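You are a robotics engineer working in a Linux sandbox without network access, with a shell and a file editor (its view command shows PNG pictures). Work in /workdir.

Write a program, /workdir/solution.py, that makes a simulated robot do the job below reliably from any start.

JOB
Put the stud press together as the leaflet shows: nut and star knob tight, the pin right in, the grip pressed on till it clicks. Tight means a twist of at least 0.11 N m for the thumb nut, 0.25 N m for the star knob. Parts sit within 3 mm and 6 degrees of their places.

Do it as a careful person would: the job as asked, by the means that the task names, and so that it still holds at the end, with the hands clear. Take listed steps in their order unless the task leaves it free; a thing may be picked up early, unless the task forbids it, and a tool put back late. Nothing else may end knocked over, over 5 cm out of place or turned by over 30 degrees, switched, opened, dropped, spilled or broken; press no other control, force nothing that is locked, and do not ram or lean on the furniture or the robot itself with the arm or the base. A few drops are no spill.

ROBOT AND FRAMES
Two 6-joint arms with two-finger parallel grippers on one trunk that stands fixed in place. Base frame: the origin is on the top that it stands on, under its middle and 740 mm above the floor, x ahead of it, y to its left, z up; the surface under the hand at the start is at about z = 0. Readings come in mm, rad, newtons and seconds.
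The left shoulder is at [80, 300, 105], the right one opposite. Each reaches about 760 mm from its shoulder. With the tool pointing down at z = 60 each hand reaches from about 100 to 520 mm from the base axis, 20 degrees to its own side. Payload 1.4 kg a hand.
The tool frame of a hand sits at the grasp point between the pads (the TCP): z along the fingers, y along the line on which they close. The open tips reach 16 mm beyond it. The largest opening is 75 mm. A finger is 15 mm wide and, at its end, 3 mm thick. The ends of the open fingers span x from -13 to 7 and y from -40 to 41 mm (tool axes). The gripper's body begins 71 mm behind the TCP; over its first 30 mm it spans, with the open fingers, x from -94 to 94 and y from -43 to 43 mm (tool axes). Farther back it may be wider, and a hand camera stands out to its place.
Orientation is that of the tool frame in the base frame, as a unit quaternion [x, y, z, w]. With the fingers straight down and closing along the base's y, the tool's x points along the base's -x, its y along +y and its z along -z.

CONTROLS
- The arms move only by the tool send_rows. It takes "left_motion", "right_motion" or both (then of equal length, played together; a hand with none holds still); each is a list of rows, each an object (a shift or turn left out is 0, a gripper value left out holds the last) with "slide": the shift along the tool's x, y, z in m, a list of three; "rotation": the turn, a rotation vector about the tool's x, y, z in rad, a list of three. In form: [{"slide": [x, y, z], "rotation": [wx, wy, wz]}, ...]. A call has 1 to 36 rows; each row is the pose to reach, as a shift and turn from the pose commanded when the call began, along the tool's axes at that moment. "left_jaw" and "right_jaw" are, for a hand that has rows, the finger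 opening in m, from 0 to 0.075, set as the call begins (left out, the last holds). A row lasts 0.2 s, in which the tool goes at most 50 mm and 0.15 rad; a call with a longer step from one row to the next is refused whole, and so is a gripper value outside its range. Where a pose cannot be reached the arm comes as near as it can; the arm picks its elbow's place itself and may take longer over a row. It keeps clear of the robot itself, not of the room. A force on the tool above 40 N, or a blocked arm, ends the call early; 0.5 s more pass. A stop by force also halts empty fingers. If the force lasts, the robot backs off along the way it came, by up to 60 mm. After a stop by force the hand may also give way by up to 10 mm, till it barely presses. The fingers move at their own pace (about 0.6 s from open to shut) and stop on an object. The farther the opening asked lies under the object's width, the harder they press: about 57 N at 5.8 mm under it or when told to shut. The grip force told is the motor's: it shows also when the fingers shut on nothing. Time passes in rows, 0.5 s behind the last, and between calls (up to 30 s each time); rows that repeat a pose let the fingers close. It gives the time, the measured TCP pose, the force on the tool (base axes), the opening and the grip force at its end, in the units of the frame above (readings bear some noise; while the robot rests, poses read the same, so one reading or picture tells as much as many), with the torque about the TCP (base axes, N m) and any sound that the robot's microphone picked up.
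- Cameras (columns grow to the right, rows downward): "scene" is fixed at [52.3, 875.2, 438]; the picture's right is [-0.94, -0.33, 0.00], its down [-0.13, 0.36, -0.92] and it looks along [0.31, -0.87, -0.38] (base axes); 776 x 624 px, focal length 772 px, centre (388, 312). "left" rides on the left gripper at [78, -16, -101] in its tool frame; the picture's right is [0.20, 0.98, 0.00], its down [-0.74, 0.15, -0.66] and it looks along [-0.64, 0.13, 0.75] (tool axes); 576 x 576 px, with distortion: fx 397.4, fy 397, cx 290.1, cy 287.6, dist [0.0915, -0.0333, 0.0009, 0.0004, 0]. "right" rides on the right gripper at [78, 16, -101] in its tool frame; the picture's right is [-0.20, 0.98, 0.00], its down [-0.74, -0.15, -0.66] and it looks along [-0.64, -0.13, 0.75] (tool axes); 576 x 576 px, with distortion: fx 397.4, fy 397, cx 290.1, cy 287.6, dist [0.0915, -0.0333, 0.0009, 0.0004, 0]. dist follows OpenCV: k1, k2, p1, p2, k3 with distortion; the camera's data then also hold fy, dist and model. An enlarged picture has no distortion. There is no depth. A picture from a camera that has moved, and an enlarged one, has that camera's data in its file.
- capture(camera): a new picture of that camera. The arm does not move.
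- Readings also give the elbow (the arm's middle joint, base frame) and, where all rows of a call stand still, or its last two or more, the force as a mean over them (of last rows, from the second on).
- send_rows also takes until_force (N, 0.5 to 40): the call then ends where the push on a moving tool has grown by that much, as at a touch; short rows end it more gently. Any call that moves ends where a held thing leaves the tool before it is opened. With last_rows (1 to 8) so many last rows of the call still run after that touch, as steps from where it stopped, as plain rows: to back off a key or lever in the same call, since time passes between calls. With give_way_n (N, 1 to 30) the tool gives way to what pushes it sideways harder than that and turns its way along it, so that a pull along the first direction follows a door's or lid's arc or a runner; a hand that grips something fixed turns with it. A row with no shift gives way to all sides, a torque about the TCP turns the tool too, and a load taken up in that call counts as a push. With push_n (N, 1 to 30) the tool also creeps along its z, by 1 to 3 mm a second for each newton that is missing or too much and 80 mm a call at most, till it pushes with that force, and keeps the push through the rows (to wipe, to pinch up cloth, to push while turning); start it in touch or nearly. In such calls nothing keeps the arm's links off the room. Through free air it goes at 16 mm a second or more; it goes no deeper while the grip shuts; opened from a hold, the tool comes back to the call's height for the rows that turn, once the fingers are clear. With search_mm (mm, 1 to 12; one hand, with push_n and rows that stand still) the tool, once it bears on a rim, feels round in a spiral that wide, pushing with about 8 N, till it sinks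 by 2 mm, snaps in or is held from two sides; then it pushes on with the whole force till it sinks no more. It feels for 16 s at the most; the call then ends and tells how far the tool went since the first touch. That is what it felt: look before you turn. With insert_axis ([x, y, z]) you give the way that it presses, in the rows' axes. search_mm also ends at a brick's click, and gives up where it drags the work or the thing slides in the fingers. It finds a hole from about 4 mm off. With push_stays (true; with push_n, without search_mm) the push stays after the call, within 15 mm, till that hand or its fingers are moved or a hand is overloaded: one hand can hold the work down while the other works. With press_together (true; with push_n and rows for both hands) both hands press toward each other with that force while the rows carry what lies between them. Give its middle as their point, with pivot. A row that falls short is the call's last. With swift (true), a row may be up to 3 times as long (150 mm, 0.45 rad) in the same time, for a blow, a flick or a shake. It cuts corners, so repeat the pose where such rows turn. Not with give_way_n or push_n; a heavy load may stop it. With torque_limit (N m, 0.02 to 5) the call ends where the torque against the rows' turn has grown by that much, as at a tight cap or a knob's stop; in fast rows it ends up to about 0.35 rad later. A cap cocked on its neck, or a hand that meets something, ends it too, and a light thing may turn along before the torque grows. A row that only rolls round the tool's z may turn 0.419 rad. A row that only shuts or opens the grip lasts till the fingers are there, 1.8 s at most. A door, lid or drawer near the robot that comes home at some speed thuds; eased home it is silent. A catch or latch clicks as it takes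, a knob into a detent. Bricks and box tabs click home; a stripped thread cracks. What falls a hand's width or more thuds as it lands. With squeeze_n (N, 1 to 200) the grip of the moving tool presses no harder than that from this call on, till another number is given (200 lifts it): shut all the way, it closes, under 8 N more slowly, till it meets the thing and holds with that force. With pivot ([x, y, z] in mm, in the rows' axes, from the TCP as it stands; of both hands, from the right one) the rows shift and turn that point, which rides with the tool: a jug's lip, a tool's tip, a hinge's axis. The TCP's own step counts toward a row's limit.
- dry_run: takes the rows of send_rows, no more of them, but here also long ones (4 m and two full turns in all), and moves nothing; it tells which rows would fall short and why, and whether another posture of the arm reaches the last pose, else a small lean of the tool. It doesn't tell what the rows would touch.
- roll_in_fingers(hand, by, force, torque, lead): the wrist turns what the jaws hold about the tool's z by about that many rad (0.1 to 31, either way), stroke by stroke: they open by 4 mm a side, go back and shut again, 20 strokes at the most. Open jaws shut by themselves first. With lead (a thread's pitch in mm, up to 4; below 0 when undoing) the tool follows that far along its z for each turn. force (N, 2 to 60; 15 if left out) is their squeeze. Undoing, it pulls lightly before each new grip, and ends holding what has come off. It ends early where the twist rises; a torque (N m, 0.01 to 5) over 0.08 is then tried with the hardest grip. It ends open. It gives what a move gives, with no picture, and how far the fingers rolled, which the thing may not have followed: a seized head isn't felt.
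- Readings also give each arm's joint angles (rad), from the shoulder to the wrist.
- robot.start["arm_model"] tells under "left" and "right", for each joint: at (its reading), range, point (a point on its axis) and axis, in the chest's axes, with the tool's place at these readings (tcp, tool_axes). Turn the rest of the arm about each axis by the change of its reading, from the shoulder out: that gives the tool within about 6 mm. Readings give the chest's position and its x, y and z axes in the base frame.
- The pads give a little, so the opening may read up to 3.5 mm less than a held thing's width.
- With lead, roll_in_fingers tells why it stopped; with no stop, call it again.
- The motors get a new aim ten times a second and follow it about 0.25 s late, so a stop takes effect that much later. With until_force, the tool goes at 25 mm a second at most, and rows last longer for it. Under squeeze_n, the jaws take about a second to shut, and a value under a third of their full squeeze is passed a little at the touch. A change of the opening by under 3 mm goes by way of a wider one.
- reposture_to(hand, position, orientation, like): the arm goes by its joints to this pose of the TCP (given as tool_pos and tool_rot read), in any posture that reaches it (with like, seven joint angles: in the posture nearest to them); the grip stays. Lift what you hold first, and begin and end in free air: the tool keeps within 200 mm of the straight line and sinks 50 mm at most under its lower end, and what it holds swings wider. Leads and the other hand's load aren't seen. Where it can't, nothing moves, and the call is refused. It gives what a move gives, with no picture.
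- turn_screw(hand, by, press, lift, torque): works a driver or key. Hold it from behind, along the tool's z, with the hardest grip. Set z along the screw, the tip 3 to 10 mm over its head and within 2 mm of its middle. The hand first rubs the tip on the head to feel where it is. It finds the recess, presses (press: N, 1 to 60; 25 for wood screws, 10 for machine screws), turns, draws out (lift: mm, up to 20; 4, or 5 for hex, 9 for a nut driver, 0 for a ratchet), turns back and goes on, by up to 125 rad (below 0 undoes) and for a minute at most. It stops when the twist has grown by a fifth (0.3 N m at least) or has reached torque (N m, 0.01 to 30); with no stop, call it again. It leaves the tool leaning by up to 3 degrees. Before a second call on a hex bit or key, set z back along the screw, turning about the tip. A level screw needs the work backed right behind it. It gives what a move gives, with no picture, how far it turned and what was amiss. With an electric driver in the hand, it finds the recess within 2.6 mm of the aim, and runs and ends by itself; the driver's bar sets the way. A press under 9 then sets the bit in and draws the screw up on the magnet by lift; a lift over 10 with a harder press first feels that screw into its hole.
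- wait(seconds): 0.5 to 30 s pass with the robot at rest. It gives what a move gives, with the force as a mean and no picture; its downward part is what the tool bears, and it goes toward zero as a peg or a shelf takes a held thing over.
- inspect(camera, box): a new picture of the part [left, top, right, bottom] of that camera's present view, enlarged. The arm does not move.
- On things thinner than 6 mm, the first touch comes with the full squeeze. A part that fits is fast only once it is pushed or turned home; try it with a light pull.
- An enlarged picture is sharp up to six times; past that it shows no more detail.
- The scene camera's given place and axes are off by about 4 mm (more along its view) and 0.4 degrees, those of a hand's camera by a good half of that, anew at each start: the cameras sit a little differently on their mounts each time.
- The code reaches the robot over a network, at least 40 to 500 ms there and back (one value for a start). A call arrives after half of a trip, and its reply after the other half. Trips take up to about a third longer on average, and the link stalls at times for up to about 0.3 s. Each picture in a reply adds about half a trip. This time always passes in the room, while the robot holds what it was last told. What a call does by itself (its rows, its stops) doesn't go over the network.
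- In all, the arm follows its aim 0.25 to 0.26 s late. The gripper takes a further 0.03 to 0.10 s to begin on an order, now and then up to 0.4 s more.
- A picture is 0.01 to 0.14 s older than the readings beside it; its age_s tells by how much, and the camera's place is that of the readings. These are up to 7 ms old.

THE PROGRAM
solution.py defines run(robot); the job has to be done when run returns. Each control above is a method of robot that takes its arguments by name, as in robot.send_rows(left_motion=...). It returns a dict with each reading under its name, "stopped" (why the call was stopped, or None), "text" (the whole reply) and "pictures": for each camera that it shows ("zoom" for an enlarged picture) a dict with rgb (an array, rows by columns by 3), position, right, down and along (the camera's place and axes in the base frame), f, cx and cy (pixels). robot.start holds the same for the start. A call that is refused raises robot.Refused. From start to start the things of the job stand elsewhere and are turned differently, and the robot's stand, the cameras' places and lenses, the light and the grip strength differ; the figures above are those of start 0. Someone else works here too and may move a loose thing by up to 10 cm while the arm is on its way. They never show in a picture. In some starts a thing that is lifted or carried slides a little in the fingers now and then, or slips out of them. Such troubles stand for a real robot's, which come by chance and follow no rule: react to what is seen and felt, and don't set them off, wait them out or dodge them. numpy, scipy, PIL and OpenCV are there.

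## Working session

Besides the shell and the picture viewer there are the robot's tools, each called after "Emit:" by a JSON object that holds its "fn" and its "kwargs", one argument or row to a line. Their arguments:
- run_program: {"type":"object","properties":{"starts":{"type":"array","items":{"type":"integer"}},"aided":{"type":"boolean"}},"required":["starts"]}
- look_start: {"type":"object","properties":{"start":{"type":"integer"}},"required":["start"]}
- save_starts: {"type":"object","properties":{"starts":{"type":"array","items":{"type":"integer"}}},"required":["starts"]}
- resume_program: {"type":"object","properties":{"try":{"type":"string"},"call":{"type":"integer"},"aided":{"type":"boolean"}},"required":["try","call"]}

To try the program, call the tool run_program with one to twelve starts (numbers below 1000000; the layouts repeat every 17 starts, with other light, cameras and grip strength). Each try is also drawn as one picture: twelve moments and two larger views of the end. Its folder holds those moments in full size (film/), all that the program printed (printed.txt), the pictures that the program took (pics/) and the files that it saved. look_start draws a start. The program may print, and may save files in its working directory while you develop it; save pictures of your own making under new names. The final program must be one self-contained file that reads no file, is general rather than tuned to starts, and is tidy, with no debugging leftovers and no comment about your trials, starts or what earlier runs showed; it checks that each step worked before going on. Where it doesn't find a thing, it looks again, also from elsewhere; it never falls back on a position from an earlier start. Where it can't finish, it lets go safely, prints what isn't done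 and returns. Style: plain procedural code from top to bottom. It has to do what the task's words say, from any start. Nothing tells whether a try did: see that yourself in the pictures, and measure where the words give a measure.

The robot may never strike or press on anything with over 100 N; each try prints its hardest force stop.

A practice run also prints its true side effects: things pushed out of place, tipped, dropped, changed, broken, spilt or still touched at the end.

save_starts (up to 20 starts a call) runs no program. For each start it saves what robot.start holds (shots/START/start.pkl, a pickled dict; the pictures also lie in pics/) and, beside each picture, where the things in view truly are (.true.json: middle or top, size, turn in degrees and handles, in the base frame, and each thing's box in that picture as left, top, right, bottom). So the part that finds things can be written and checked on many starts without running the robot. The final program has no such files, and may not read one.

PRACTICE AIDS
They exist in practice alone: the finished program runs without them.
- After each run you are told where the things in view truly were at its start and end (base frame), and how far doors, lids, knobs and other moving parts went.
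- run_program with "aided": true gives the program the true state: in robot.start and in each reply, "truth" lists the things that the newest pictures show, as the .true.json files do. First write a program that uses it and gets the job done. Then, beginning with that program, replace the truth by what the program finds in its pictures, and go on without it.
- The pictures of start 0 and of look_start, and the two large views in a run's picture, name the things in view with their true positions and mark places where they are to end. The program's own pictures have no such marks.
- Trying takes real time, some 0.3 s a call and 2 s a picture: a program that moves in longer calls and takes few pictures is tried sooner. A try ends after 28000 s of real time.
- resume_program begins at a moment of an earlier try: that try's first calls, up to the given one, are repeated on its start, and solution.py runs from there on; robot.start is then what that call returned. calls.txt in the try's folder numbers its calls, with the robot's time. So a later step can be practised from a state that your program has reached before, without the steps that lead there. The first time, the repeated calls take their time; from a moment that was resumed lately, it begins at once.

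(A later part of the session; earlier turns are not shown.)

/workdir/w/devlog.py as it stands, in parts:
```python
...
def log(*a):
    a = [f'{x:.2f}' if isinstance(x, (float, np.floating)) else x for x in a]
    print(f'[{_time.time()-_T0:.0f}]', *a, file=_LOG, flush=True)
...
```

Emit:
{"fn": "run_program", "kwargs": {
  "starts": [0,7,8,13]
}}

```text
start 0: the program ran to its end; ended at 799 s after 341 calls; force stops 0; side effects: press head is still touched; picture: runs/009_start0/film.png
truly, at the start (base frame, mm): lower die middle [425.0, 359.0, 37.0], turned -81.0 degrees; edge guide middle [337.0, 425.0, 10.0], turned -94.0 degrees; press head middle [447.0, -68.0, 48.0], turned -49.0 degrees; return spring middle [338.0, 317.0, 13.0], turned -55.0 degrees; press ram middle [432.0, 314.0, 58.0], turned -81.0 degrees; press lever middle [257.0, -181.0, 16.0], turned 9.0 degrees; pivot pin middle [469.0, 104.0, 22.0], turned -27.0 degrees; thumb nut middle [336.0, 230.0, 12.0], turned 84.0 degrees; star knob middle [219.0, 165.0, 13.0], turned 68.0 degrees; lever grip middle [312.0, -162.0, 23.0], turned 9.0 degrees; parts block middle [432.0, 314.0, 18.0], turned -81.0 degrees; lever rest middle [283.0, -167.0, 9.0], turned -81.0 degrees; press leaflet middle [630.0, 71.0, 133.0], turned -91.0 degrees
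truly, at the end (base frame, mm): lower die middle [350.0, 52.0, 25.0], turned 95.0 degrees; edge guide middle [350.0, 95.0, 34.0], turned -91.0 degrees; press head middle [360.0, 95.0, 212.0], turned -90.0 degrees; return spring middle [338.0, 317.0, 13.0], turned -55.0 degrees; press ram middle [432.0, 314.0, 58.0], turned -81.0 degrees; press lever middle [257.0, -181.0, 16.0], turned 9.0 degrees; pivot pin middle [469.0, 104.0, 22.0], turned -27.0 degrees; thumb nut middle [401.0, 123.0, 12.0], turned -35.0 degrees; star knob middle [219.0, 165.0, 13.0], turned 68.0 degrees; lever grip middle [312.0, -162.0, 23.0], turned 9.0 degrees; press leaflet middle [630.0, 71.0, 133.0], turned -91.0 degrees; lever rest middle [283.0, -167.0, 9.0], turned -81.0 degrees; parts block middle [432.0, 314.0, 18.0], turned -81.0 degrees
the nut slipped out of the fingers
the head would not go in

start 7: the program crashed; ended at 903 s after 411 calls; force stops 0; side effects: press head is still touched; picture: runs/009_start7/film.png
truly, at the start (base frame, mm): lower die middle [298.0, 217.0, 37.0], turned -63.0 degrees; edge guide middle [460.0, 62.0, 10.0], turned -72.0 degrees; press head middle [143.0, -199.0, 48.0], turned 86.0 degrees; return spring middle [427.0, -90.0, 13.0], turned -3.0 degrees; press ram middle [318.0, 177.0, 58.0], turned -63.0 degrees; press lever middle [221.0, -293.0, 16.0], turned -9.0 degrees; pivot pin middle [478.0, -39.0, 22.0], turned 102.0 degrees; thumb nut middle [181.0, 152.0, 12.0], turned 34.0 degrees; star knob middle [198.0, -49.0, 13.0], turned -164.0 degrees; lever grip middle [279.0, -292.0, 23.0], turned -9.0 degrees; letter s type middle [375.0, 433.0, 24.0], turned -90.0 degrees; parts block middle [318.0, 177.0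, 18.0], turned -63.0 degrees; lever rest middle [249.0, -288.0, 9.0], turned -99.0 degrees; type stick middle [375.0, 475.0, 9.0], turned -90.0 degrees; type stick middle [280.0, 475.0, 9.0], turned -90.0 degrees; letter z type middle [280.0, 517.0, 24.0], turned -90.0 degrees
truly, at the end (base frame, mm): lower die middle [350.0, -98.0, 25.0], turned 84.0 degrees; edge guide middle [350.0, -56.0, 34.0], turned -90.0 degrees; press head middle [329.0, -57.0, 150.0], turned -79.0 degrees; return spring middle [427.0, -90.0, 13.0], turned -3.0 degrees; press ram middle [318.0, 177.0, 58.0], turned -63.0 degrees; press lever middle [221.0, -293.0, 16.0], turned -9.0 degrees; pivot pin middle [478.0, -39.0, 22.0], turned 102.0 degrees; thumb nut middle [350.0, -53.0, 43.0], turned 130.0 degrees; star knob middle [198.0, -49.0, 13.0], turned -164.0 degrees; lever grip middle [279.0, -292.0, 23.0], turned -9.0 degrees; parts block middle [318.0, 177.0, 18.0], turned -63.0 degrees; lever rest middle [249.0, -288.0, 9.0], turned -99.0 degrees; press leaflet middle [629.0, -51.0, 133.0], turned -89.0 degrees
the nut does not sit right
Traceback (most recent call last):
  File "solution.py", line 1965, in run
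    fit_part(cell, thing)
    ~~~~~~~~^^^^^^^^^^^^^
  File "solution.py", line 1918, in fit_part
    back_off(cell, arm, arm.width + LEAVE)
    ~~~~~~~~^^^^^^^^^^^^^^^^^^^^^^^^^^^^^^
  File "solution.py", line 1684, in back_off
    send(cell, arm, [*line(arm.aim, aim, 3.0), aim])
    ~~~~^^^^^^^^^^^^^^^^^^^^^^^^^^^^^^^^^^^^^^^^^^^^
  File "solution.py", line 232, in send
    reply = take_readings(cell, cell.robot.send_rows(**{arm.name + "_motion": rows}, **options))
                                ~~~~~~~~~~~~~~~~~~~~^^^^^^^^^^^^^^^^^^^^^^^^^^^^^^^^^^^^^^^^^^^
  File "solution.py", line 2013, in call
    s.n+=1; r=f(**k); s.t=r.get('t',s.t)
              ~^^^^^
Refused: the rows must be a list of 1 to 36 entries

start 8: the program crashed; ended at 99 s after 44 calls; force stops 0; side effects: none; picture: runs/009_start8/film.png
truly, at the start (base frame, mm): lower die middle [425.0, 276.0, 37.0], turned -95.0 degrees; edge guide middle [472.0, 387.0, 10.0], turned -152.0 degrees; press head middle [333.0, -248.0, 48.0], turned 143.0 degrees; return spring middle [228.0, 34.0, 13.0], turned 40.0 degrees; press ram middle [421.0, 231.0, 58.0], turned -95.0 degrees; press lever middle [121.0, -113.0, 16.0], turned 14.0 degrees; pivot pin middle [388.0, 194.0, 28.0], turned -106.0 degrees; thumb nut middle [175.0, 258.0, 12.0], turned -51.0 degrees; star knob middle [190.0, 133.0, 13.0], turned 161.0 degrees; lever grip middle [174.0, -90.0, 23.0], turned 14.0 degrees; parts block middle [421.0, 231.0, 18.0], turned -95.0 degrees; press leaflet middle [577.0, 116.0, 133.0], turned -92.0 degrees; lever rest middle [145.0, -97.0, 9.0], turned -76.0 degrees; figure four type middle [325.0, 625.0, 24.0], turned 90.0 degrees; type stick middle [325.0, 625.0, 9.0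], turned -90.0 degrees; letter l type middle [230.0, 625.0, 24.0], turned -90.0 degrees
truly, at the end (base frame, mm): lower die middle [425.0, 276.0, 37.0], turned -95.0 degrees; edge guide middle [472.0, 387.0, 10.0], turned -152.0 degrees; press head middle [333.0, -248.0, 48.0], turned 143.0 degrees; return spring middle [228.0, 34.0, 13.0], turned 40.0 degrees; press ram middle [421.0, 231.0, 58.0], turned -95.0 degrees; press lever middle [121.0, -113.0, 16.0], turned 14.0 degrees; pivot pin middle [388.0, 194.0, 28.0], turned -106.0 degrees; thumb nut middle [175.0, 258.0, 12.0], turned -51.0 degrees; star knob middle [190.0, 133.0, 13.0], turned 161.0 degrees; lever grip middle [174.0, -90.0, 23.0], turned 14.0 degrees; parts block middle [421.0, 231.0, 18.0], turned -95.0 degrees; type stick middle [230.0, 625.0, 9.0], turned -90.0 degrees; type stick middle [325.0, 625.0, 9.0], turned -90.0 degrees; press leaflet middle [577.0, 116.0, 133.0], turned -92.0 degrees; letter t type middle [325.0, 667.0, 24.0], turned -90.0 degrees; lever rest middle [145.0, -97.0, 9.0], turned -76.0 degrees
Traceback (most recent call last):
  File "solution.py", line 1958, in run
    get_bearings(cell)
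    ~~~~~~~~~~~~^^^^^^
  File "solution.py", line 1941, in get_bearings
    views = survey(cell)
  File "solution.py", line 1419, in survey
    travel(cell, arm, joints, 4.0)
    ~~~~~~^^^^^^^^^^^^^^^^^^^^^^^^
  File "solution.py", line 1088, in travel
    raise Trouble(f"the {arm.name} arm was stopped on its way: {reply['stopped']}")
<run_path>.Trouble: the right arm was stopped on its way: stopped in row 3 (right hand): the arm was blocked; the commanded pose is now the measured one

start 13: the program ran to its end; ended at 633 s after 310 calls; force stops 0; side effects: press nut is still touched; picture: runs/009_start13/film.png
truly, at the start (base frame, mm): lower die middle [377.0, 140.0, 37.0], turned -88.0 degrees; edge guide middle [217.0, 290.0, 10.0], turned 2.0 degrees; press head middle [138.0, -62.0, 48.0], turned 11.0 degrees; return spring middle [266.0, -177.0, 13.0], turned -131.0 degrees; press ram middle [379.0, 95.0, 58.0], turned -88.0 degrees; press lever middle [187.0, -301.0, 16.0], turned 30.0 degrees; pivot pin middle [331.0, -2.0, 22.0], turned 133.0 degrees; thumb nut middle [166.0, 189.0, 12.0], turned 155.0 degrees; star knob middle [162.0, 42.0, 13.0], turned 1.0 degrees; lever grip middle [232.0, -264.0, 23.0], turned 30.0 degrees; lever rest middle [206.0, -279.0, 9.0], turned -60.0 degrees; parts block middle [379.0, 95.0, 18.0], turned -88.0 degrees; type stick middle [275.0, 475.0, 9.0], turned -90.0 degrees; press leaflet middle [531.0, -66.0, 133.0], turned -90.0 degrees; letter l type middle [180.0, 475.0, 24.0], turned -90.0 degrees; type stick middle [180.0, 475.0, 9.0], turned -90.0 degrees
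truly, at the end (base frame, mm): lower die middle [250.0, -98.0, 25.0], turned 66.0 degrees; edge guide middle [250.0, -55.0, 34.0], turned -91.0 degrees; press head middle [138.0, -62.0, 48.0], turned 11.0 degrees; return spring middle [266.0, -177.0, 13.0], turned -131.0 degrees; press ram middle [379.0, 95.0, 58.0], turned -88.0 degrees; press lever middle [187.0, -301.0, 16.0], turned 30.0 degrees; pivot pin middle [331.0, -2.0, 22.0], turned 133.0 degrees; thumb nut middle [261.0, 163.0, 42.0], turned 55.0 degrees; star knob middle [162.0, 42.0, 13.0], turned 1.0 degrees; lever grip middle [232.0, -264.0, 23.0], turned 30.0 degrees; parts block middle [379.0, 95.0, 18.0], turned -88.0 degrees; lever rest middle [206.0, -279.0, 9.0], turned -60.0 degrees; type stick middle [275.0, 475.0, 9.0], turned -90.0 degrees; type stick middle [180.0, 475.0, 9.0], turned -90.0 degrees; press leaflet middle [531.0, -66.0, 133.0], turned -90.0 degrees
no way was found to get the nut to its place
```

```bash
cd /workdir/runs; cat > ../w/L <<'E'
#!/bin/bash
# L run from-pattern to-pattern : log excerpt
sed -n "/$2/,/$3/p" /workdir/runs/$1*/log.txt | grep -v -e ' pic ' ${X:+-e "$X"} | tr -s ' ' | sed 's/\[ /[/g; s/ \]/]/g' | cut -c1-${W:-150}
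E
chmod +x ../w/L; export X='settle\|anchor'; ../w/L 009_start0 'held die' 'before head' | head -90; tail -42 009_start8/replies.txt | grep -e '#' -e right -e stop
```

```text
[225] SNAP held die call 104 t 278.20 cpu 53.76
[240] grasp die 2 match 0.85 [0.75 -0.44 -1.9 -0.2 -1.23 0.01] gap 18.50
[242] line [0.56 0.94 -1.6 0.35 -0.14 0.24]
[246] grasp die 2 match 0.83 [-1.15 1.63 4. -0.16 0.28 -0.01] gap 18.30
[247] line [-2.84 0.75 3.75 -0.45 0.51 0.19]
[249] line [3.13 0.05 -3.2 0.3 -0.25 0.03]
[252] grasp die 2 match 0.83 [0.31 0.54 -0.28 -0.05 0.1 -0.01] gap 18.30
[252] line [-0.86 0.29 -0.77 0. -0.14 0.26]
[254] line [0.21 -1.36 0.51 -0.1 0.15 -0.43]
[258] grasp die 2 match 0.84 [-0.3 -0.23 0.16 -0.03 0.09 -0.01] gap 18.30
[258] line [-0.35 0.58 -0.54 0.23 -0.01 -0.]
[261] feed 6.50 4.77 [-0.16 0.97 4.77 0.24 0.1 0.2] [-0. 0. -0.] [0.91 -0.38 0.27]
[262] feed -0.50 0.03 [-0.23 -0.28 0.03 0.09 0.07 0.2] [-0. 0. -0.] [-0.66 0.81 -0.14]
[263] feed -1.50 -0.48 [0.24 -0.16 -0.48 0.11 -0.08 0.19] [-0. 0. -0.] [1.3 -1.15 1.89]
[268] seated die match 0.90 [-0.25 0.61 0.5] [0.58 0.18 -0.25 0.39 -0.35 -14.06]
[269] SNAP before guide call 132 t 335.10 cpu 56.94
[279] close guide 2 match 0.83 [-0.27 0.22 0.28 0.01 0. -0.39] [323.48 422.72 -0.05]
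[280] plan guide 1.93 pick_up left 0
[284] hover guide left match 0.80 296.30 [0.17 -0.46 -0. 0. 0. 0.32]
[287] shut 3.00 of 4 57.00 [-0.01 -0.07 0.23 -0.09 -0.17 -0.32]
[292] grasp guide 1 match 0.87 [-0.55 -0.46 1.74 0.05 -0.09 -0.05] gap 3.00
[292] plan guide 0.99 None left 0
[293] SNAP held guide call 151 t 376.40 cpu 58.83
[310] grasp guide 2 match 0.86 [0.87 -0.25 -1.55 0.49 0.27 -0.53] gap 3.00
[312] line [-1.22 -1.21 -1.44 -0.07 0.2 0.08]
[316] grasp guide 2 match 0.73 [-1.45 -0.52 0.24 -0.33 0.37 -0.31] gap 3.00
[316] line [-0.77 -0.01 -0.09 -0.09 -0.4 -0.65]
[318] feed 9.50 9.46 [-0.16 0.3 9.46 -0.28 -0.39 -0.14] [-0. 0. -0.] [0.29 0.57 -0.79]
[319] feed 5.50 6.20 [0.26 -0.05 6.2 -0.4 -0.5 -0.17] [-0. 0. -0.] [0.04 0.04 0.44]
[320] feed -1.50 0.21 [0.09 -0.19 0.21 -0.39 -0.51 -0.14] [-0. 0. -0.] [1.34 -0.37 2.97]
[324] seated guide match 0.86 [-0.15 0.31 0.89] [0.19 -0.25 -0.15 0.04 -0.06 -0.89]
[325] SNAP before nut call 172 t 421.80 cpu 62.21
[337] close nut 2 match 0.85 [-0.26 -0.03 0.58 -0. 0. -1.97] [322. 225.41 0.47]
[337] plan nut 1.19 pick_up left 0
[342] hover nut left match 0.87 113.52 [-0.02 -0.36 -0. -0. 0. -0.03]
[346] shut 19.40 of 20.40 56.90 [-1.06 0.01 -0.85 0.05 0.01 -0.37]
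[351] grasp nut 1 match 0.84 [-2.15 -0.31 1.21 0.02 0.35 0.] gap 19.40
[351] plan nut 0.29 None left 0
[353] SNAP held nut call 191 t 468.80 cpu 65.73
[377] grasp nut 2 match 0.81 [0.9 -0.56 -2.72 -0.02 -1.65 0.03] gap 19.40
[380] line [0.07 0.44 -1.05 -0.04 0.04 0.12]
[385] grasp nut 2 match 0.83 [-1.81 1.23 2.3 -0.11 -1.33 -0.] gap 19.40
[385] line [-1.6 2.15 1.59 1.33 0.29 0.14]
[388] line [2. -1.94 -1.95 -1.13 -0.42 0.04]
[394] grasp nut 2 match 0.80 [2.93 0.19 -1.02 0.16 3.79 -0.01] gap 19.40
[394] line [0.3 -2.22 -1.97 -3.73 -0.93 0.25]
[397] line [-0.13 2.86 1.03 3.17 1.18 0.24]
[402] grasp nut 2 match 0.84 [-1.07 -0.82 0.36 0.03 -0.66 -0.01] gap 19.40
[402] line [-0.52 0.51 0.59 1.14 0.3 -0.26]
[405] feed 5.50 8.21 [0.11 1.18 8.21 0.63 0.39 0.16] [-0. 0. -0.] [1.27 -0.93 2.52]
[406] SNAP thread nut call 215 t 520.50 cpu 69.79
[409] grasp nut 2 match 0.75 [0.4 -0.7 -0.32 -0.06 -1.3 -0.] gap 19.40
[409] on thread (np.float64(8.7939182508407), np.float64(1.4274166057512245), np.float64(0.010689594538352021))
[409] strokes -56.00 20.00
[411] turn 0 -28.00 [8.42 0.84 0.02] [1.45 -0.87 2.36] [-0.01 0.02 -0.02] 19.40 57.00 [-0. 0.48 0.34 -0.27 0.4 0.37]
[414] turn 0 -56.00 [8.71 1.74 0.02] [1.3 -1.39 1.97] [-0.01 0.06 -0.02] 19.40 56.90 [0.01 0.17 0.82 -0.49 0.35 0.25]
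[418] seated nut match 0.40 [5.61 8.28 2.38] [8.14 1.45 5.61 2.2 -1.49 -71.31]
[425] TROUBLE the nut slipped out of the fingers
[426] SNAP before head call 226 t 542.50 cpu 71.55
right_tool_pos: [374.9, -387.2, 249.1]
right_tool_rot: [0.888, 0.239, 0.356, -0.167]
right_ft_force: [-1.9, 12.0, 1.6]
right_mean force: [-2.15, 12.07, 1.48]
right_torque: [0.26, 0.31, 0.01]
right_finger_gap: 3.5
right_grip_force: 0.1
right_joint angles: [-0.74, -0.058, 0.0, 1.719, 1.344, 0.771, 1.936]
right_elbow: [64.1, -302.9, 369.2]
right joints allow a turn about the tool's z of: [0.0, -4.189]
the right forearm leant on something, up to 34 N
# 43 capture {'camera': 'right'} 
# 44 send_rows {'right_motion': 7} 
right_tool_pos: [371.5, -384.1, 246.8]
right_tool_rot: [0.894, 0.24, 0.34, -0.163]
right_ft_force: [-0.1, 1.2, 0.8]
right_torque: [0.06, 0.02, -0.01]
right_finger_gap: 3.5
right_grip_force: 0.0
right_joint angles: [-0.73, -0.066, 0.0, 1.716, 1.363, 0.805, 1.939]
right_elbow: [61.9, -301.9, 367.9]
right joints allow a turn about the tool's z of: [0.0, -4.189]
the right forearm leant on something, up to 32 N
stops so far: 1
stopped in row 3 (right hand): the arm was blocked; the commanded pose is now the measured one
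```

```bash
cd /workdir/runs; X='zzz' ../w/L 009_start7 'before head' 'zzzz' | head -50; X='anchor' ../w/L 009_start0 'held head' 'zzzz' | head -24
```

```text
[555] SNAP before head call 345 t 731.80 cpu 79.81
[584] close head 1 match 0.80 [0.14 -0.06 0.9 -0. 0.01 0.1] [128.58 -241.87 1.17]
[584] plan head 3.92 pick_up right 0
[598] settle [-0.02 0.08 1.34] [0.06 -0.05 0.29]
[599] hover head right match 0.78 671.08 [-0.23 0.31 0. 0.01 0.01 -0.22]
[600] settle [0.86 -0.75 -0.04] [0.04 -0.05 -0.07]
[601] settle [0.76 -0.65 -0.04] [0.03 -0.05 -0.07]
[601] settle [-0.75 0.33 0.14] [0.03 -0.08 -0.07]
[603] shut 35.70 of 36.00 55.00 [0.75 -0.63 -0.39 -0.1 -0. 0.01]
[607] settle [-3.5 -11.89 15.98] [-3.2 0.65 0.2]
[608] settle [-0.22 -3.8 4.51] [-1.14 -0.1 0.29]
[609] settle [0.14 -1.08 1.66] [-0.32 0.06 0.37]
[609] grasp head 1 match 0.82 [-0.28 0.27 -0.29 -0.09 -0.17 -0.01] gap 35.70
[609] plan head 1.14 None right 0
[610] SNAP held head call 365 t 795.70 cpu 104.86
[621] settle [26.26 15.72 21.82] [6.03 -5.12 -0.84]
[623] settle [24.67 13.19 18.31] [3.92 -5.52 -0.58]
[624] settle [17.48 5.47 8.31] [1.61 -3.54 -1.01]
[625] settle [17.2 4.57 6.9] [1.35 -3.65 -0.98]
[631] grasp head 2 match 0.64 [-0.98 -0.19 1.01 0.02 -0.54 -0.19] gap 35.70
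[634] line [17.98 1.13 -4.53 -0.22 -3.54 -0.6]
[637] anchor right 0.23 422.66 [-0.85 -0.45 0.21]
[638] anchor left 0.81 174.36 [0.24 -0.15 1.21]
[638] grasp head 2 match 0.75 [0.28 -0.1 0.69 0.05 0.54 -0.01] gap 35.70
[638] line [17.01 -0.04 -1.82 -0.88 -2.8 -1.39]
[640] line [15.74 -0.65 -1. 0.42 -2.39 -1.62]
[643] anchor right 0.23 530.80 [-0.3 -0.77 0.2]
[644] anchor left 0.80 168.90 [0.2 -0.1 1.22]
[644] grasp head 2 match 0.75 [-0.01 0.09 -0.62 0.03 -0.25 0.08] gap 35.70
[644] line [16.54 -0.34 -0.64 0.03 -2.64 -1.63]
[646] line [15.42 -0.96 -0.04 -0.57 -2.05 -1.58]
[649] anchor right 0.10 485.31 [-0.51 -0.98 0.22]
[650] anchor left 0.79 169.97 [0.19 -0.07 1.3]
[650] grasp head 2 match 0.70 [0.02 -0.05 0.39 -0.02 0.17 -0.03] gap 35.70
[650] line [14.34 1.16 0.98 0.15 -1.44 -2.11]
[652] feed 36.00 38.91 [-13.54 1.83 38.87 0.79 0.86 2.67] [-0. -0. 0.] [-17.11 -3.17 1.47]
[654] feed 36.00 38.82 [-13.79 1.7 38.78 0.34 1.71 2.92] [-0.12 -0.03 -0.] [-17.89 -2.36 0.56]
[656] feed 36.00 38.76 [-14.65 2.56 38.72 0.32 2.85 3.26] [-0.05 -0.2 0.] [-19.22 -1.98 1.2]
[658] line [14.37 -1.69 3.87 0.22 -4.3 -3.48]
[660] STOP right stopped in row 13 (right hand): the arm was blocked; the commanded pose is now the measured one [-20.3 -0.57 -1.13]
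[661] anchor right 0.39 656.62 [2.26 -1.71 0.19]
[662] anchor left 0.78 18.93 [0.49 -0.55 2.16]
[662] grasp head 2 match 0.83 [2.25 -2.01 -1.2 0.34 -0.35 0.31] gap 35.70
[662] line [31.24 8.18 18.56 3.92 -4.51 -4.87]
[665] line [26.42 5.77 5.12 1.57 0.22 -4.87]
[668] anchor right 0.76 542.41 [4.25 -1.99 0.07]
[669] anchor left 0.71 129.96 [0.13 -0.03 1.35]
[669] grasp head 2 match 0.87 [-0.13 -2.09 1.35 -0.08 0.16 -0.04] gap 35.70
[669] line [28.78 4.46 7.14 1.03 -0.71 -5.42]
[671] line [27.42 4.18 6.91 1.25 -1.57 -6.11]
[461] SNAP held head call 248 t 597.10 cpu 73.28
[468] settle [-9.23 -0.95 -7.53] [-0.26 3.44 -0.98]
[470] settle [-3.16 -0.22 -2.06] [-0.16 1.36 -0.08]
[471] settle [-1.52 -0.08 -0.68] [0.1 0.28 0.08]
[476] grasp head 2 match 0.72 [0.55 -0.04 -0.38 -0.39 0.18 0.01] gap 25.00
[479] line [-2.08 -0.55 0.68 0.17 -0.31 0.06]
[483] grasp head 2 match 0.67 [0.44 0.51 0.67 -0.02 1.32 0.21] gap 25.00
[483] line [-2.48 -0.36 0.71 -1.07 0.18 0.21]
[487] line [1.22 0.08 -1.01 1.1 -0.03 -0.07]
[492] grasp head 2 match 0.70 [0.02 -0.15 -0.34 -0.04 -0.13 -0.11] gap 25.00
[492] line [-0.83 -0.97 0.61 0.34 0.01 -0.41]
[495] line [1.19 0.22 0.34 -0.21 -0.2 0.05]
[500] grasp head 2 match 0.70 [0.01 -0.08 -0.12 -0.04 -0.09 -0.] gap 25.00
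[500] line [-0.27 1.11 0.28 0.12 0.2 0.26]
[502] feed 36.00 39.64 [-0.91 -0.03 39.64 0.01 -0.16 0.06] [-0. 0. -0.] [1.35 0.34 -0.83]
[505] feed 36.00 35.86 [-1. 0.48 35.86 0.31 0.33 0.32] [-0.03 -0.07 0.] [2.04 -0.22 -3.1]
[506] feed 32.00 32.08 [-0.97 0.4 32.07 0.39 0.56 0.21] [-0.03 -0.07 0.] [1.23 -0.36 -3.8]
[507] feed 25.00 25.93 [-0.97 0.54 25.93 0.31 0.34 0.28] [-0.03 -0.07 0.] [1.5 -0.4 -3.12]
[509] feed 18.00 18.51 [-0.73 0.64 18.51 0.43 0.44 0.39] [-0.03 -0.07 0.] [1.14 -0.14 -3.7]
[510] feed 11.00 11.04 [-1.11 0.68 11.04 0.47 0.54 0.44] [-0.03 -0.07 0.] [2.06 -0.38 -3.16]
[512] feed 4.00 3.81 [-1.45 0.46 3.81 0.54 0.69 0.37] [-0.03 -0.07 0.] [1.43 -0.01 -3.59]
[513] feed -1.50 2.42 [-1.08 0.3 2.42 0.48 0.54 0.38] [-0.03 -0.07 0.] [0.55 0.53 -0.79]
[515] feed -0.58 3.21 [-1.93 -0.27 3.21 0.36 0.82 0.02] [-0.07 0.3 -0.] [0.93 0.39 -2.07]
[518] line [1.58 0.14 -0.89 -0.43 -0.96 -0.14]
```

```bash
cd /workdir && ls && ls runs | tail -30 && wc -l src/*.py && cat build.py
```

```text
build.py
pics
runs
shots
solution.py
src
start0
w
002_start3
003_start1
004_start11
004_start5
004_start9
005_start11
006_start0
006_start10
006_start12
006_start2
006_start3
006_start4
006_start6
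006_start7
006_start8
007_start0
007_start7
008_start0
009_start0
009_start13
009_start7
009_start8
    89 src/01_geometry.py
   122 src/02_arm.py
   120 src/03_motion.py
   199 src/04_pictures.py
   124 src/05_shapes.py
   151 src/06_parts.py
   138 src/07_fitting.py
   137 src/08_travel.py
   207 src/09_finding.py
   158 src/10_looking.py
   169 src/11_planning.py
   147 src/12_handling.py
   137 src/13_assembling.py
    46 src/14_job.py
  1944 total
"""python build.py [dev|final] [extra files...]: joins src/*.py into solution.py (and w/lib.py for offline use)."""
import glob,sys,re
mode=sys.argv[1] if len(sys.argv)>1 else 'lib'
text='\n\n'.join(open(f).read() for f in sorted(glob.glob('/workdir/src/*.py')))
dev=text+'\n\n'+open('/workdir/w/devlog.py').read()
open('/workdir/w/lib.py','w').write(dev)
if mode=='dev':
    open('/workdir/solution.py','w').write(dev+''.join('\n\n'+open(f).read() for f in sys.argv[2:]))
if mode=='final':
    open('/workdir/solution.py','w').write(''.join(l for l in text.splitlines(True) if '#DEV' not in l))
```

```bash
cd /workdir && cat src/01_geometry.py src/02_arm.py src/03_motion.py
```

```text
"""Puts the stud press together.

The arms first calibrate themselves against the bench's pattern. Every part is then found by fitting its
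shape to the hand cameras' pictures, picked up, measured again in the fingers, fitted and checked.
Lengths are in mm, angles in rad, poses are 4 x 4 matrices.
"""
from types import SimpleNamespace as Record

import cv2
import numpy as np
from scipy import ndimage
from scipy.linalg import block_diag
from scipy.sparse.csgraph import dijkstra
from scipy.spatial import ConvexHull, cKDTree
from scipy.spatial.distance import cdist
from scipy.spatial.transform import Rotation

HANDS = ("left", "right")
OTHER = {"left": "right", "right": "left"}
SIDE = {"left": 1.0, "right": -1.0}
X, Y, Z = np.eye(3)
DEG = np.pi / 180
RANDOM = np.random.default_rng(0)


class Trouble(Exception):
    """Something did not go as planned; the step is then begun anew."""


# ---------------------------------------------------------------- geometry

def norm(v):
    return np.sqrt(np.sum(np.square(v), axis=-1))


def unit(v):
    return np.asarray(v, float) / np.maximum(norm(v), 1e-12)[..., None]


def rot(vector):
    """Rotation matrices from rotation vectors."""
    return Rotation.from_rotvec(vector).as_matrix()


def rotvec(matrix):
    return Rotation.from_matrix(matrix[..., :3, :3]).as_rotvec()


def pose(place=(0, 0, 0), axes=np.eye(3)):
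    place, axes = np.asarray(place, float), np.asarray(axes, float)
    result = np.zeros(np.broadcast_shapes(place.shape[:-1], axes.shape[:-2]) + (4, 4))
    result[..., :3, :3], result[..., :3, 3], result[..., 3, 3] = axes, place, 1
    return result


def turn(axis, angle):
    """Poses that turn about an axis through the origin."""
    return pose(axes=rot(np.multiply.outer(angle, axis)))


def inverse(frame):
    axes = np.swapaxes(frame[..., :3, :3], -1, -2)
    return pose(-(axes @ frame[..., :3, 3:])[..., 0], axes)


def apply(frame, points):
    """Points of a frame (or of many frames) in its parent's axes."""
    points = np.asarray(points, float)
    if points.ndim == 1:
        return frame[..., :3, :3] @ points + frame[..., :3, 3]
    return points @ np.swapaxes(frame[..., :3, :3], -1, -2) + frame[..., None, :3, 3]


def shifted(frame, shift):
    return pose(shift) @ frame


def nudged(frame, step):
    """The frame shifted by step[:3] and turned about its own origin by step[3:], in its parent's axes."""
    return pose(frame[..., :3, 3] + step[..., :3], rot(step[..., 3:]) @ frame[..., :3, :3])


def difference(goal, frame):
    """The step that nudges the frame to the goal."""
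    return np.concatenate([(goal - frame)[..., :3, 3], rotvec(goal @ inverse(frame))], axis=-1)


def angle_between(a, b):
    return np.arccos(np.clip(np.sum(unit(a) * unit(b), axis=-1), -1, 1))
# ---------------------------------------------------------------- the arms' geometry

SHOULDER_OUT, SHOULDER_UP, UPPER_ARM, FOREARM, WRIST_LINK = 20.0, 105.0, 264.0, 252.3, 74.1
WRIST_TO_TCP = np.array([44.05, 0.0, 166.2])
JOINT_LOW = np.array([-2.4, -1.536, 0.12, -1.295, -1.45, -2.059])
JOINT_HIGH = np.array([2.4, 2.059, 2.814, 1.776, 1.45, 2.059])
PARK = np.array([0, -0.7, 1.66, 1.54, 0, 0])
PLAY = np.array([0.11, 0.06, 0.1, 0.11, 0.09, 0.0]) * DEG

# An arm's errors: shift and turn of its foot, joint offsets, shift and turn of its camera, sag per N m.
FOOT, OFFSETS, MOUNT, SAG = slice(0, 6), slice(6, 12), slice(12, 18), slice(18, 22)
ERROR_USUAL = np.r_[0, 0, 0, 0, -1.0, np.zeros(13), 0.05, 0.07, 0.23, 0.87] * DEG
ERROR_SPREAD = np.r_[10, 10, 3, np.array([0.3, 0.5, 0.5, 0.3, 1, 1, 3, 3, 3]) * DEG,
                     1.5, 1.5, 2.0, np.array([0.2, 0.2, 0.2, 0.015, 0.02, 0.05, 0.1]) * DEG]


def chain(joints):
    """Tool pose and the points shoulder, elbow, wrist, wrist centre, in the frame of the arm's foot."""
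    joints = np.asarray(joints, float)
    pitch = np.cumsum(joints[..., 1:4], axis=-1)
    links = np.array([UPPER_ARM, FOREARM, WRIST_LINK])
    zero = np.zeros(joints.shape[:-1] + (1,))
    out = SHOULDER_OUT + np.concatenate([zero, np.cumsum(links * np.sin(pitch), axis=-1)], axis=-1)
    up = SHOULDER_UP + np.concatenate([zero, np.cumsum(links * np.cos(pitch), axis=-1)], axis=-1)
    points = np.stack([out * np.cos(joints[..., :1]), out * np.sin(joints[..., :1]), up], axis=-1)
    axes = (rot(joints[..., :1] * Z) @ rot(pitch[..., 2:] * Y)
            @ rot(joints[..., 4:5] * X) @ rot(joints[..., 5:] * Z))
    return pose(points[..., 3, :] + axes @ WRIST_TO_TCP, axes), points


def wrapped(angle):
    return (angle + np.pi) % (2 * np.pi) - np.pi


def unchain(tool):
    """Joint angles for tool poses in the frame of the arm's foot; out of reach, the elbow comes out straight."""
    axes = tool[..., :3, :3]
    centre = tool[..., :3, 3] - axes @ WRIST_TO_TCP
    turret = np.arctan2(centre[..., 1], centre[..., 0])
    local = rot(-turret[..., None] * Z) @ axes
    pitch = np.arctan2(local[..., 0, 2], local[..., 2, 2])
    sway = -np.arcsin(np.clip(local[..., 1, 2], -1, 1))
    roll = np.arctan2(local[..., 1, 0], local[..., 1, 1])
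    out = np.hypot(centre[..., 0], centre[..., 1]) - SHOULDER_OUT - WRIST_LINK * np.sin(pitch)
    up = centre[..., 2] - SHOULDER_UP - WRIST_LINK * np.cos(pitch)
    elbow = np.arccos(np.clip((out ** 2 + up ** 2 - UPPER_ARM ** 2 - FOREARM ** 2) / (2 * UPPER_ARM * FOREARM), -1, 1))
    shoulder = np.arctan2(out, up) - np.arctan2(FOREARM * np.sin(elbow), UPPER_ARM + FOREARM * np.cos(elbow))
    return np.stack([turret, shoulder, elbow, wrapped(pitch - shoulder - elbow), sway, roll], axis=-1)


def joint_errors(errors, joints):
    """How far the joints truly stand from their readings: their offsets, and play and sag under the arm's weight."""
    upright = np.array(joints, float)
    upright[..., 0] = 0
    tool, points = chain(upright)
    hand = apply(tool, [-44.0, 0.0, -100.0])
    shoulder, elbow, wrist, centre = np.moveaxis(points[..., 0], -1, 0)
    at_wrist = 0.8 * (centre - wrist) + 0.7 * (hand[..., 0] - wrist)
    at_elbow = at_wrist + 2.0 * (wrist - elbow)
    at_shoulder = at_elbow + 3.2 * (elbow - shoulder)
    sideways = -0.7 * hand[..., 1] * np.cos(upright[..., 1:4].sum(axis=-1))
    result = np.zeros_like(upright) + errors[OFFSETS]
    load = 9.8e-3 * np.stack([at_shoulder, at_elbow, at_wrist, sideways], axis=-1)
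    result[..., 1:5] += errors[SAG] * load + PLAY[1:5] * np.tanh(load / [0.6, 0.3, 0.05, 0.05])
    return result


def true_chain(arm, joints, errors=None):
    """Where the tool and the arm's joints truly are at these joint readings."""
    errors = arm.errors if errors is None else errors
    foot = nudged(arm.foot, errors[FOOT])
    tool, points = chain(joints + joint_errors(errors, joints))
    return foot @ tool, apply(foot, points)


def joints_for(arm, tool):
    """The joint readings at which the tool truly has these poses."""
    joints = unchain(inverse(nudged(arm.foot, arm.errors[FOOT])) @ tool)
    return joints - joint_errors(arm.errors, joints - joint_errors(arm.errors, joints))


def joint_room(joints):
    """How far the joint nearest to one of its ends is from it."""
    return np.minimum(joints - JOINT_LOW, JOINT_HIGH - joints).min(axis=-1)


def camera_pose(arm, joints, errors=None):
    errors = arm.errors if errors is None else errors
    return true_chain(arm, joints, errors)[0] @ nudged(arm.mount, errors[MOUNT])


def told_tool(reply, hand):
    return pose(reply[hand + "_tool_pos"], Rotation.from_quat(reply[hand + "_tool_rot"]).as_matrix())


def told_camera(picture):
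    axes = np.array([picture["right"], picture["down"], picture["along"]]).T
    return pose(picture["position"], Rotation.from_matrix(axes).as_matrix())


def new_arm(start, hand):
    foot = pose(np.r_[start["arm_model"][hand]["point"][0][:2], 0])
    joints = unchain(inverse(foot) @ told_tool(start, hand))
    mount = inverse(told_tool(start, hand)) @ told_camera(start["pictures"][hand])
    return Record(name=hand, foot=foot, mount=mount, errors=ERROR_USUAL.copy(), joints=joints, motors=joints,
                  aim=told_tool(start, hand), tool=None, force=np.zeros(3), torque=np.zeros(3), gap=75.0, squeeze=0.0,
                  trim=np.zeros(6), holds=None, grasp=None, width=0.0, stays=False, booked=[], came=[PARK])


def take_readings(cell, reply):
    """Notes what a reply tells of both arms. The turret trails its motor by its play."""
    for arm in cell.arms.values():
        arm.motors = unchain(inverse(arm.foot) @ told_tool(reply, arm.name))
        turret = np.clip(arm.joints[0], arm.motors[0] - PLAY[0], arm.motors[0] + PLAY[0])
        arm.joints = np.r_[turret, arm.motors[1:]]
        arm.tool = true_chain(arm, arm.joints)[0]
        arm.force = np.array(reply.get(arm.name + "_mean force", reply[arm.name + "_ft_force"]))
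        arm.torque = np.array(reply[arm.name + "_torque"])
        arm.gap, arm.squeeze = reply[arm.name + "_finger_gap"], reply[arm.name + "_grip_force"]
        if arm.holds:
            arm.holds.pose = arm.tool @ arm.grasp
    return reply
# ---------------------------------------------------------------- moving

RUN_UP = np.array([0.6, 1.0, 1.0, 0.8, 0.7, 0.7]) * DEG


def told_pose(arm, joints):
    """The tool pose that the robot reads, and is to be told, at these joint readings."""
    return arm.foot @ chain(joints)[0]


def send(cell, arm, aims, **options):
    """One call of rows through these told poses. Keeps track of where the command stands afterwards."""
    steps = inverse(arm.aim) @ np.array(aims)
    rows = [{"slide": (step[:3, 3] / 1000).tolist(), "rotation": rotvec(step).tolist()} for step in steps]
    if "jaw" in options:
        options[arm.name + "_jaw"] = float(np.clip(options.pop("jaw"), 0, 75)) / 1000
    reply = take_readings(cell, cell.robot.send_rows(**{arm.name + "_motion": rows}, **options))
    reached = told_tool(reply, arm.name)
    if reply["stopped"]:
        log('STOP', arm.name, reply["stopped"][:150], arm.force)  #DEV
        way = [nudged(a, difference(b, a) * part) for a, b in zip([arm.aim, *aims], aims) for part in np.linspace(0, 1, 9)]
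        arm.aim = min(way, key=lambda aim: norm(difference(reached, aim) * [1, 1, 1, 100, 100, 100]))
    else:
        arm.aim = np.array(aims[-1])
    if "out of reach" in reply["text"]:
        log('SHORT', reply["text"][reply["text"].index("out of reach"):][:200])  #DEV
        arm.aim = reached
    if "push_n" in options or "give_way_n" in options:
        arm.aim[:3, 3] = reached[:3, 3]
    record(arm)  #DEV
    for each in cell.arms.values():
        if each.holds and each.gap < 0.1 * each.width:
            lost, each.holds, each.stays = each.holds, None, False
            lost.pose = None
            raise Trouble(f"the {lost.name} slipped out of the fingers")
    return reply


def send_all(cell, arm, aims, **options):
    """Rows in as many calls as it takes, up to the first stop."""
    for first in range(0, len(aims), 36):
        reply = send(cell, arm, aims[first:first + 36], **options)
        if reply["stopped"]:
            break
    return reply


def line(start, goal, pace):
    """Poses along the straight way, so many mm a row at the most."""
    step = difference(goal, start)
    count = int(max(norm(step[:3]) / pace, norm(step[3:]) / min(0.12, pace / 60))) + 1
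    return nudged(start, np.outer(np.arange(1, count + 1) / count, step))


def recentre(arm):
    """In free air the command lies where the tool is read to be; mends the bookkeeping where it has drifted."""
    off = difference(told_pose(arm, arm.motors), arm.aim)
    share = np.repeat([1 if norm(off[:3]) > 4 else 0.2, 1 if norm(off[3:]) > 1.5 * DEG else 0.15], 3)
    arm.aim = nudged(arm.aim, off * share)


def follow(cell, arm, corners, pace=35.0, **options):
    """Goes through these joint readings, starting and ending gently."""
    if not arm.holds:
        arm.trim = np.zeros(6)
        recentre(arm)
    corners = [unchain(inverse(arm.foot) @ arm.aim), *np.clip(corners + arm.trim, JOINT_LOW, JOINT_HIGH)]
    way = told_pose(arm, np.concatenate([np.linspace(a, b, 200) for a, b in zip(corners, corners[1:])]))
    strides = inverse(way[:-1]) @ way[1:]
    effort = np.r_[0, np.cumsum(np.maximum(norm(strides[:, :3, 3]) / pace, norm(rotvec(strides)) / 0.12))]
    count = int(effort[-1]) + 3
    speed = np.minimum(1, np.minimum(np.arange(1, count + 1), np.arange(count, 0, -1)) / 3)
    marks = np.searchsorted(effort, np.cumsum(speed)[:-1] / speed.sum() * effort[-1])
    return send_all(cell, arm, [*way[marks], *[way[-1]] * 3], **options)


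def commanded(arm):
    """The true tool pose that the present command stands for."""
    return true_chain(arm, unchain(inverse(arm.foot) @ arm.aim) - arm.trim)[0]


def trace(cell, arm, joints, **options):
    """Goes through these joint readings, a row each, the command leading by what the joints have been found to need."""
    aims = told_pose(arm, np.clip(joints + arm.trim, JOINT_LOW, JOINT_HIGH))
    return send_all(cell, arm, [*line(arm.aim, aims[0], 12.0), *aims[1:], aims[-1], aims[-1]], **options)


def slide(cell, arm, goal, pace=6.0, **options):
    """Goes straight to a true tool pose."""
    return trace(cell, arm, joints_for(arm, line(commanded(arm), goal, pace)), **options)


def approach(cell, arm, goal, way):
    """Comes to a true tool pose against the way with a run-up of every joint, so that friction and play repeat."""
    joints = joints_for(arm, shifted(goal, np.outer([10, 7.5, 5, 2.5, 0], way)))
    run = joints[0] - joints[-1]
    back = joints[-1] + np.where(run > -3e-4, np.maximum(run, RUN_UP), np.minimum(run, -RUN_UP))
    return trace(cell, arm, np.array([joints[0], joints[0], back, back, *joints]))


def relax(arm):
    """Takes the present command as the one that stands for the present pose."""
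    arm.trim = unchain(inverse(arm.foot) @ arm.aim) - arm.joints


def settle(cell, arm, goal, within, tries=4):
    """Goes to a true tool pose in free air, and takes out what the soft joints leave at the TCP or a held part's tip."""
    tip = arm.grasp if arm.holds else np.eye(4)
    for _ in range(tries):
        slide(cell, arm, goal)
        miss = difference(goal @ tip, arm.tool @ tip)
        log('    settle', miss[:3], miss[3:] / DEG)  #DEV
        if norm(miss[:3]) < within and norm(miss[3:]) < (0.5 + within) * DEG:
            break
        arm.trim = np.clip(arm.trim + 0.8 * (joints_for(arm, goal) - arm.joints), -0.12, 0.12)


def jaws(cell, arm, opening, squeeze=200.0):
    """Sets the fingers and waits till they are there."""
    return send(cell, arm, [arm.aim] * (6 if opening == 0 else 3), jaw=opening, squeeze_n=float(squeeze))
```

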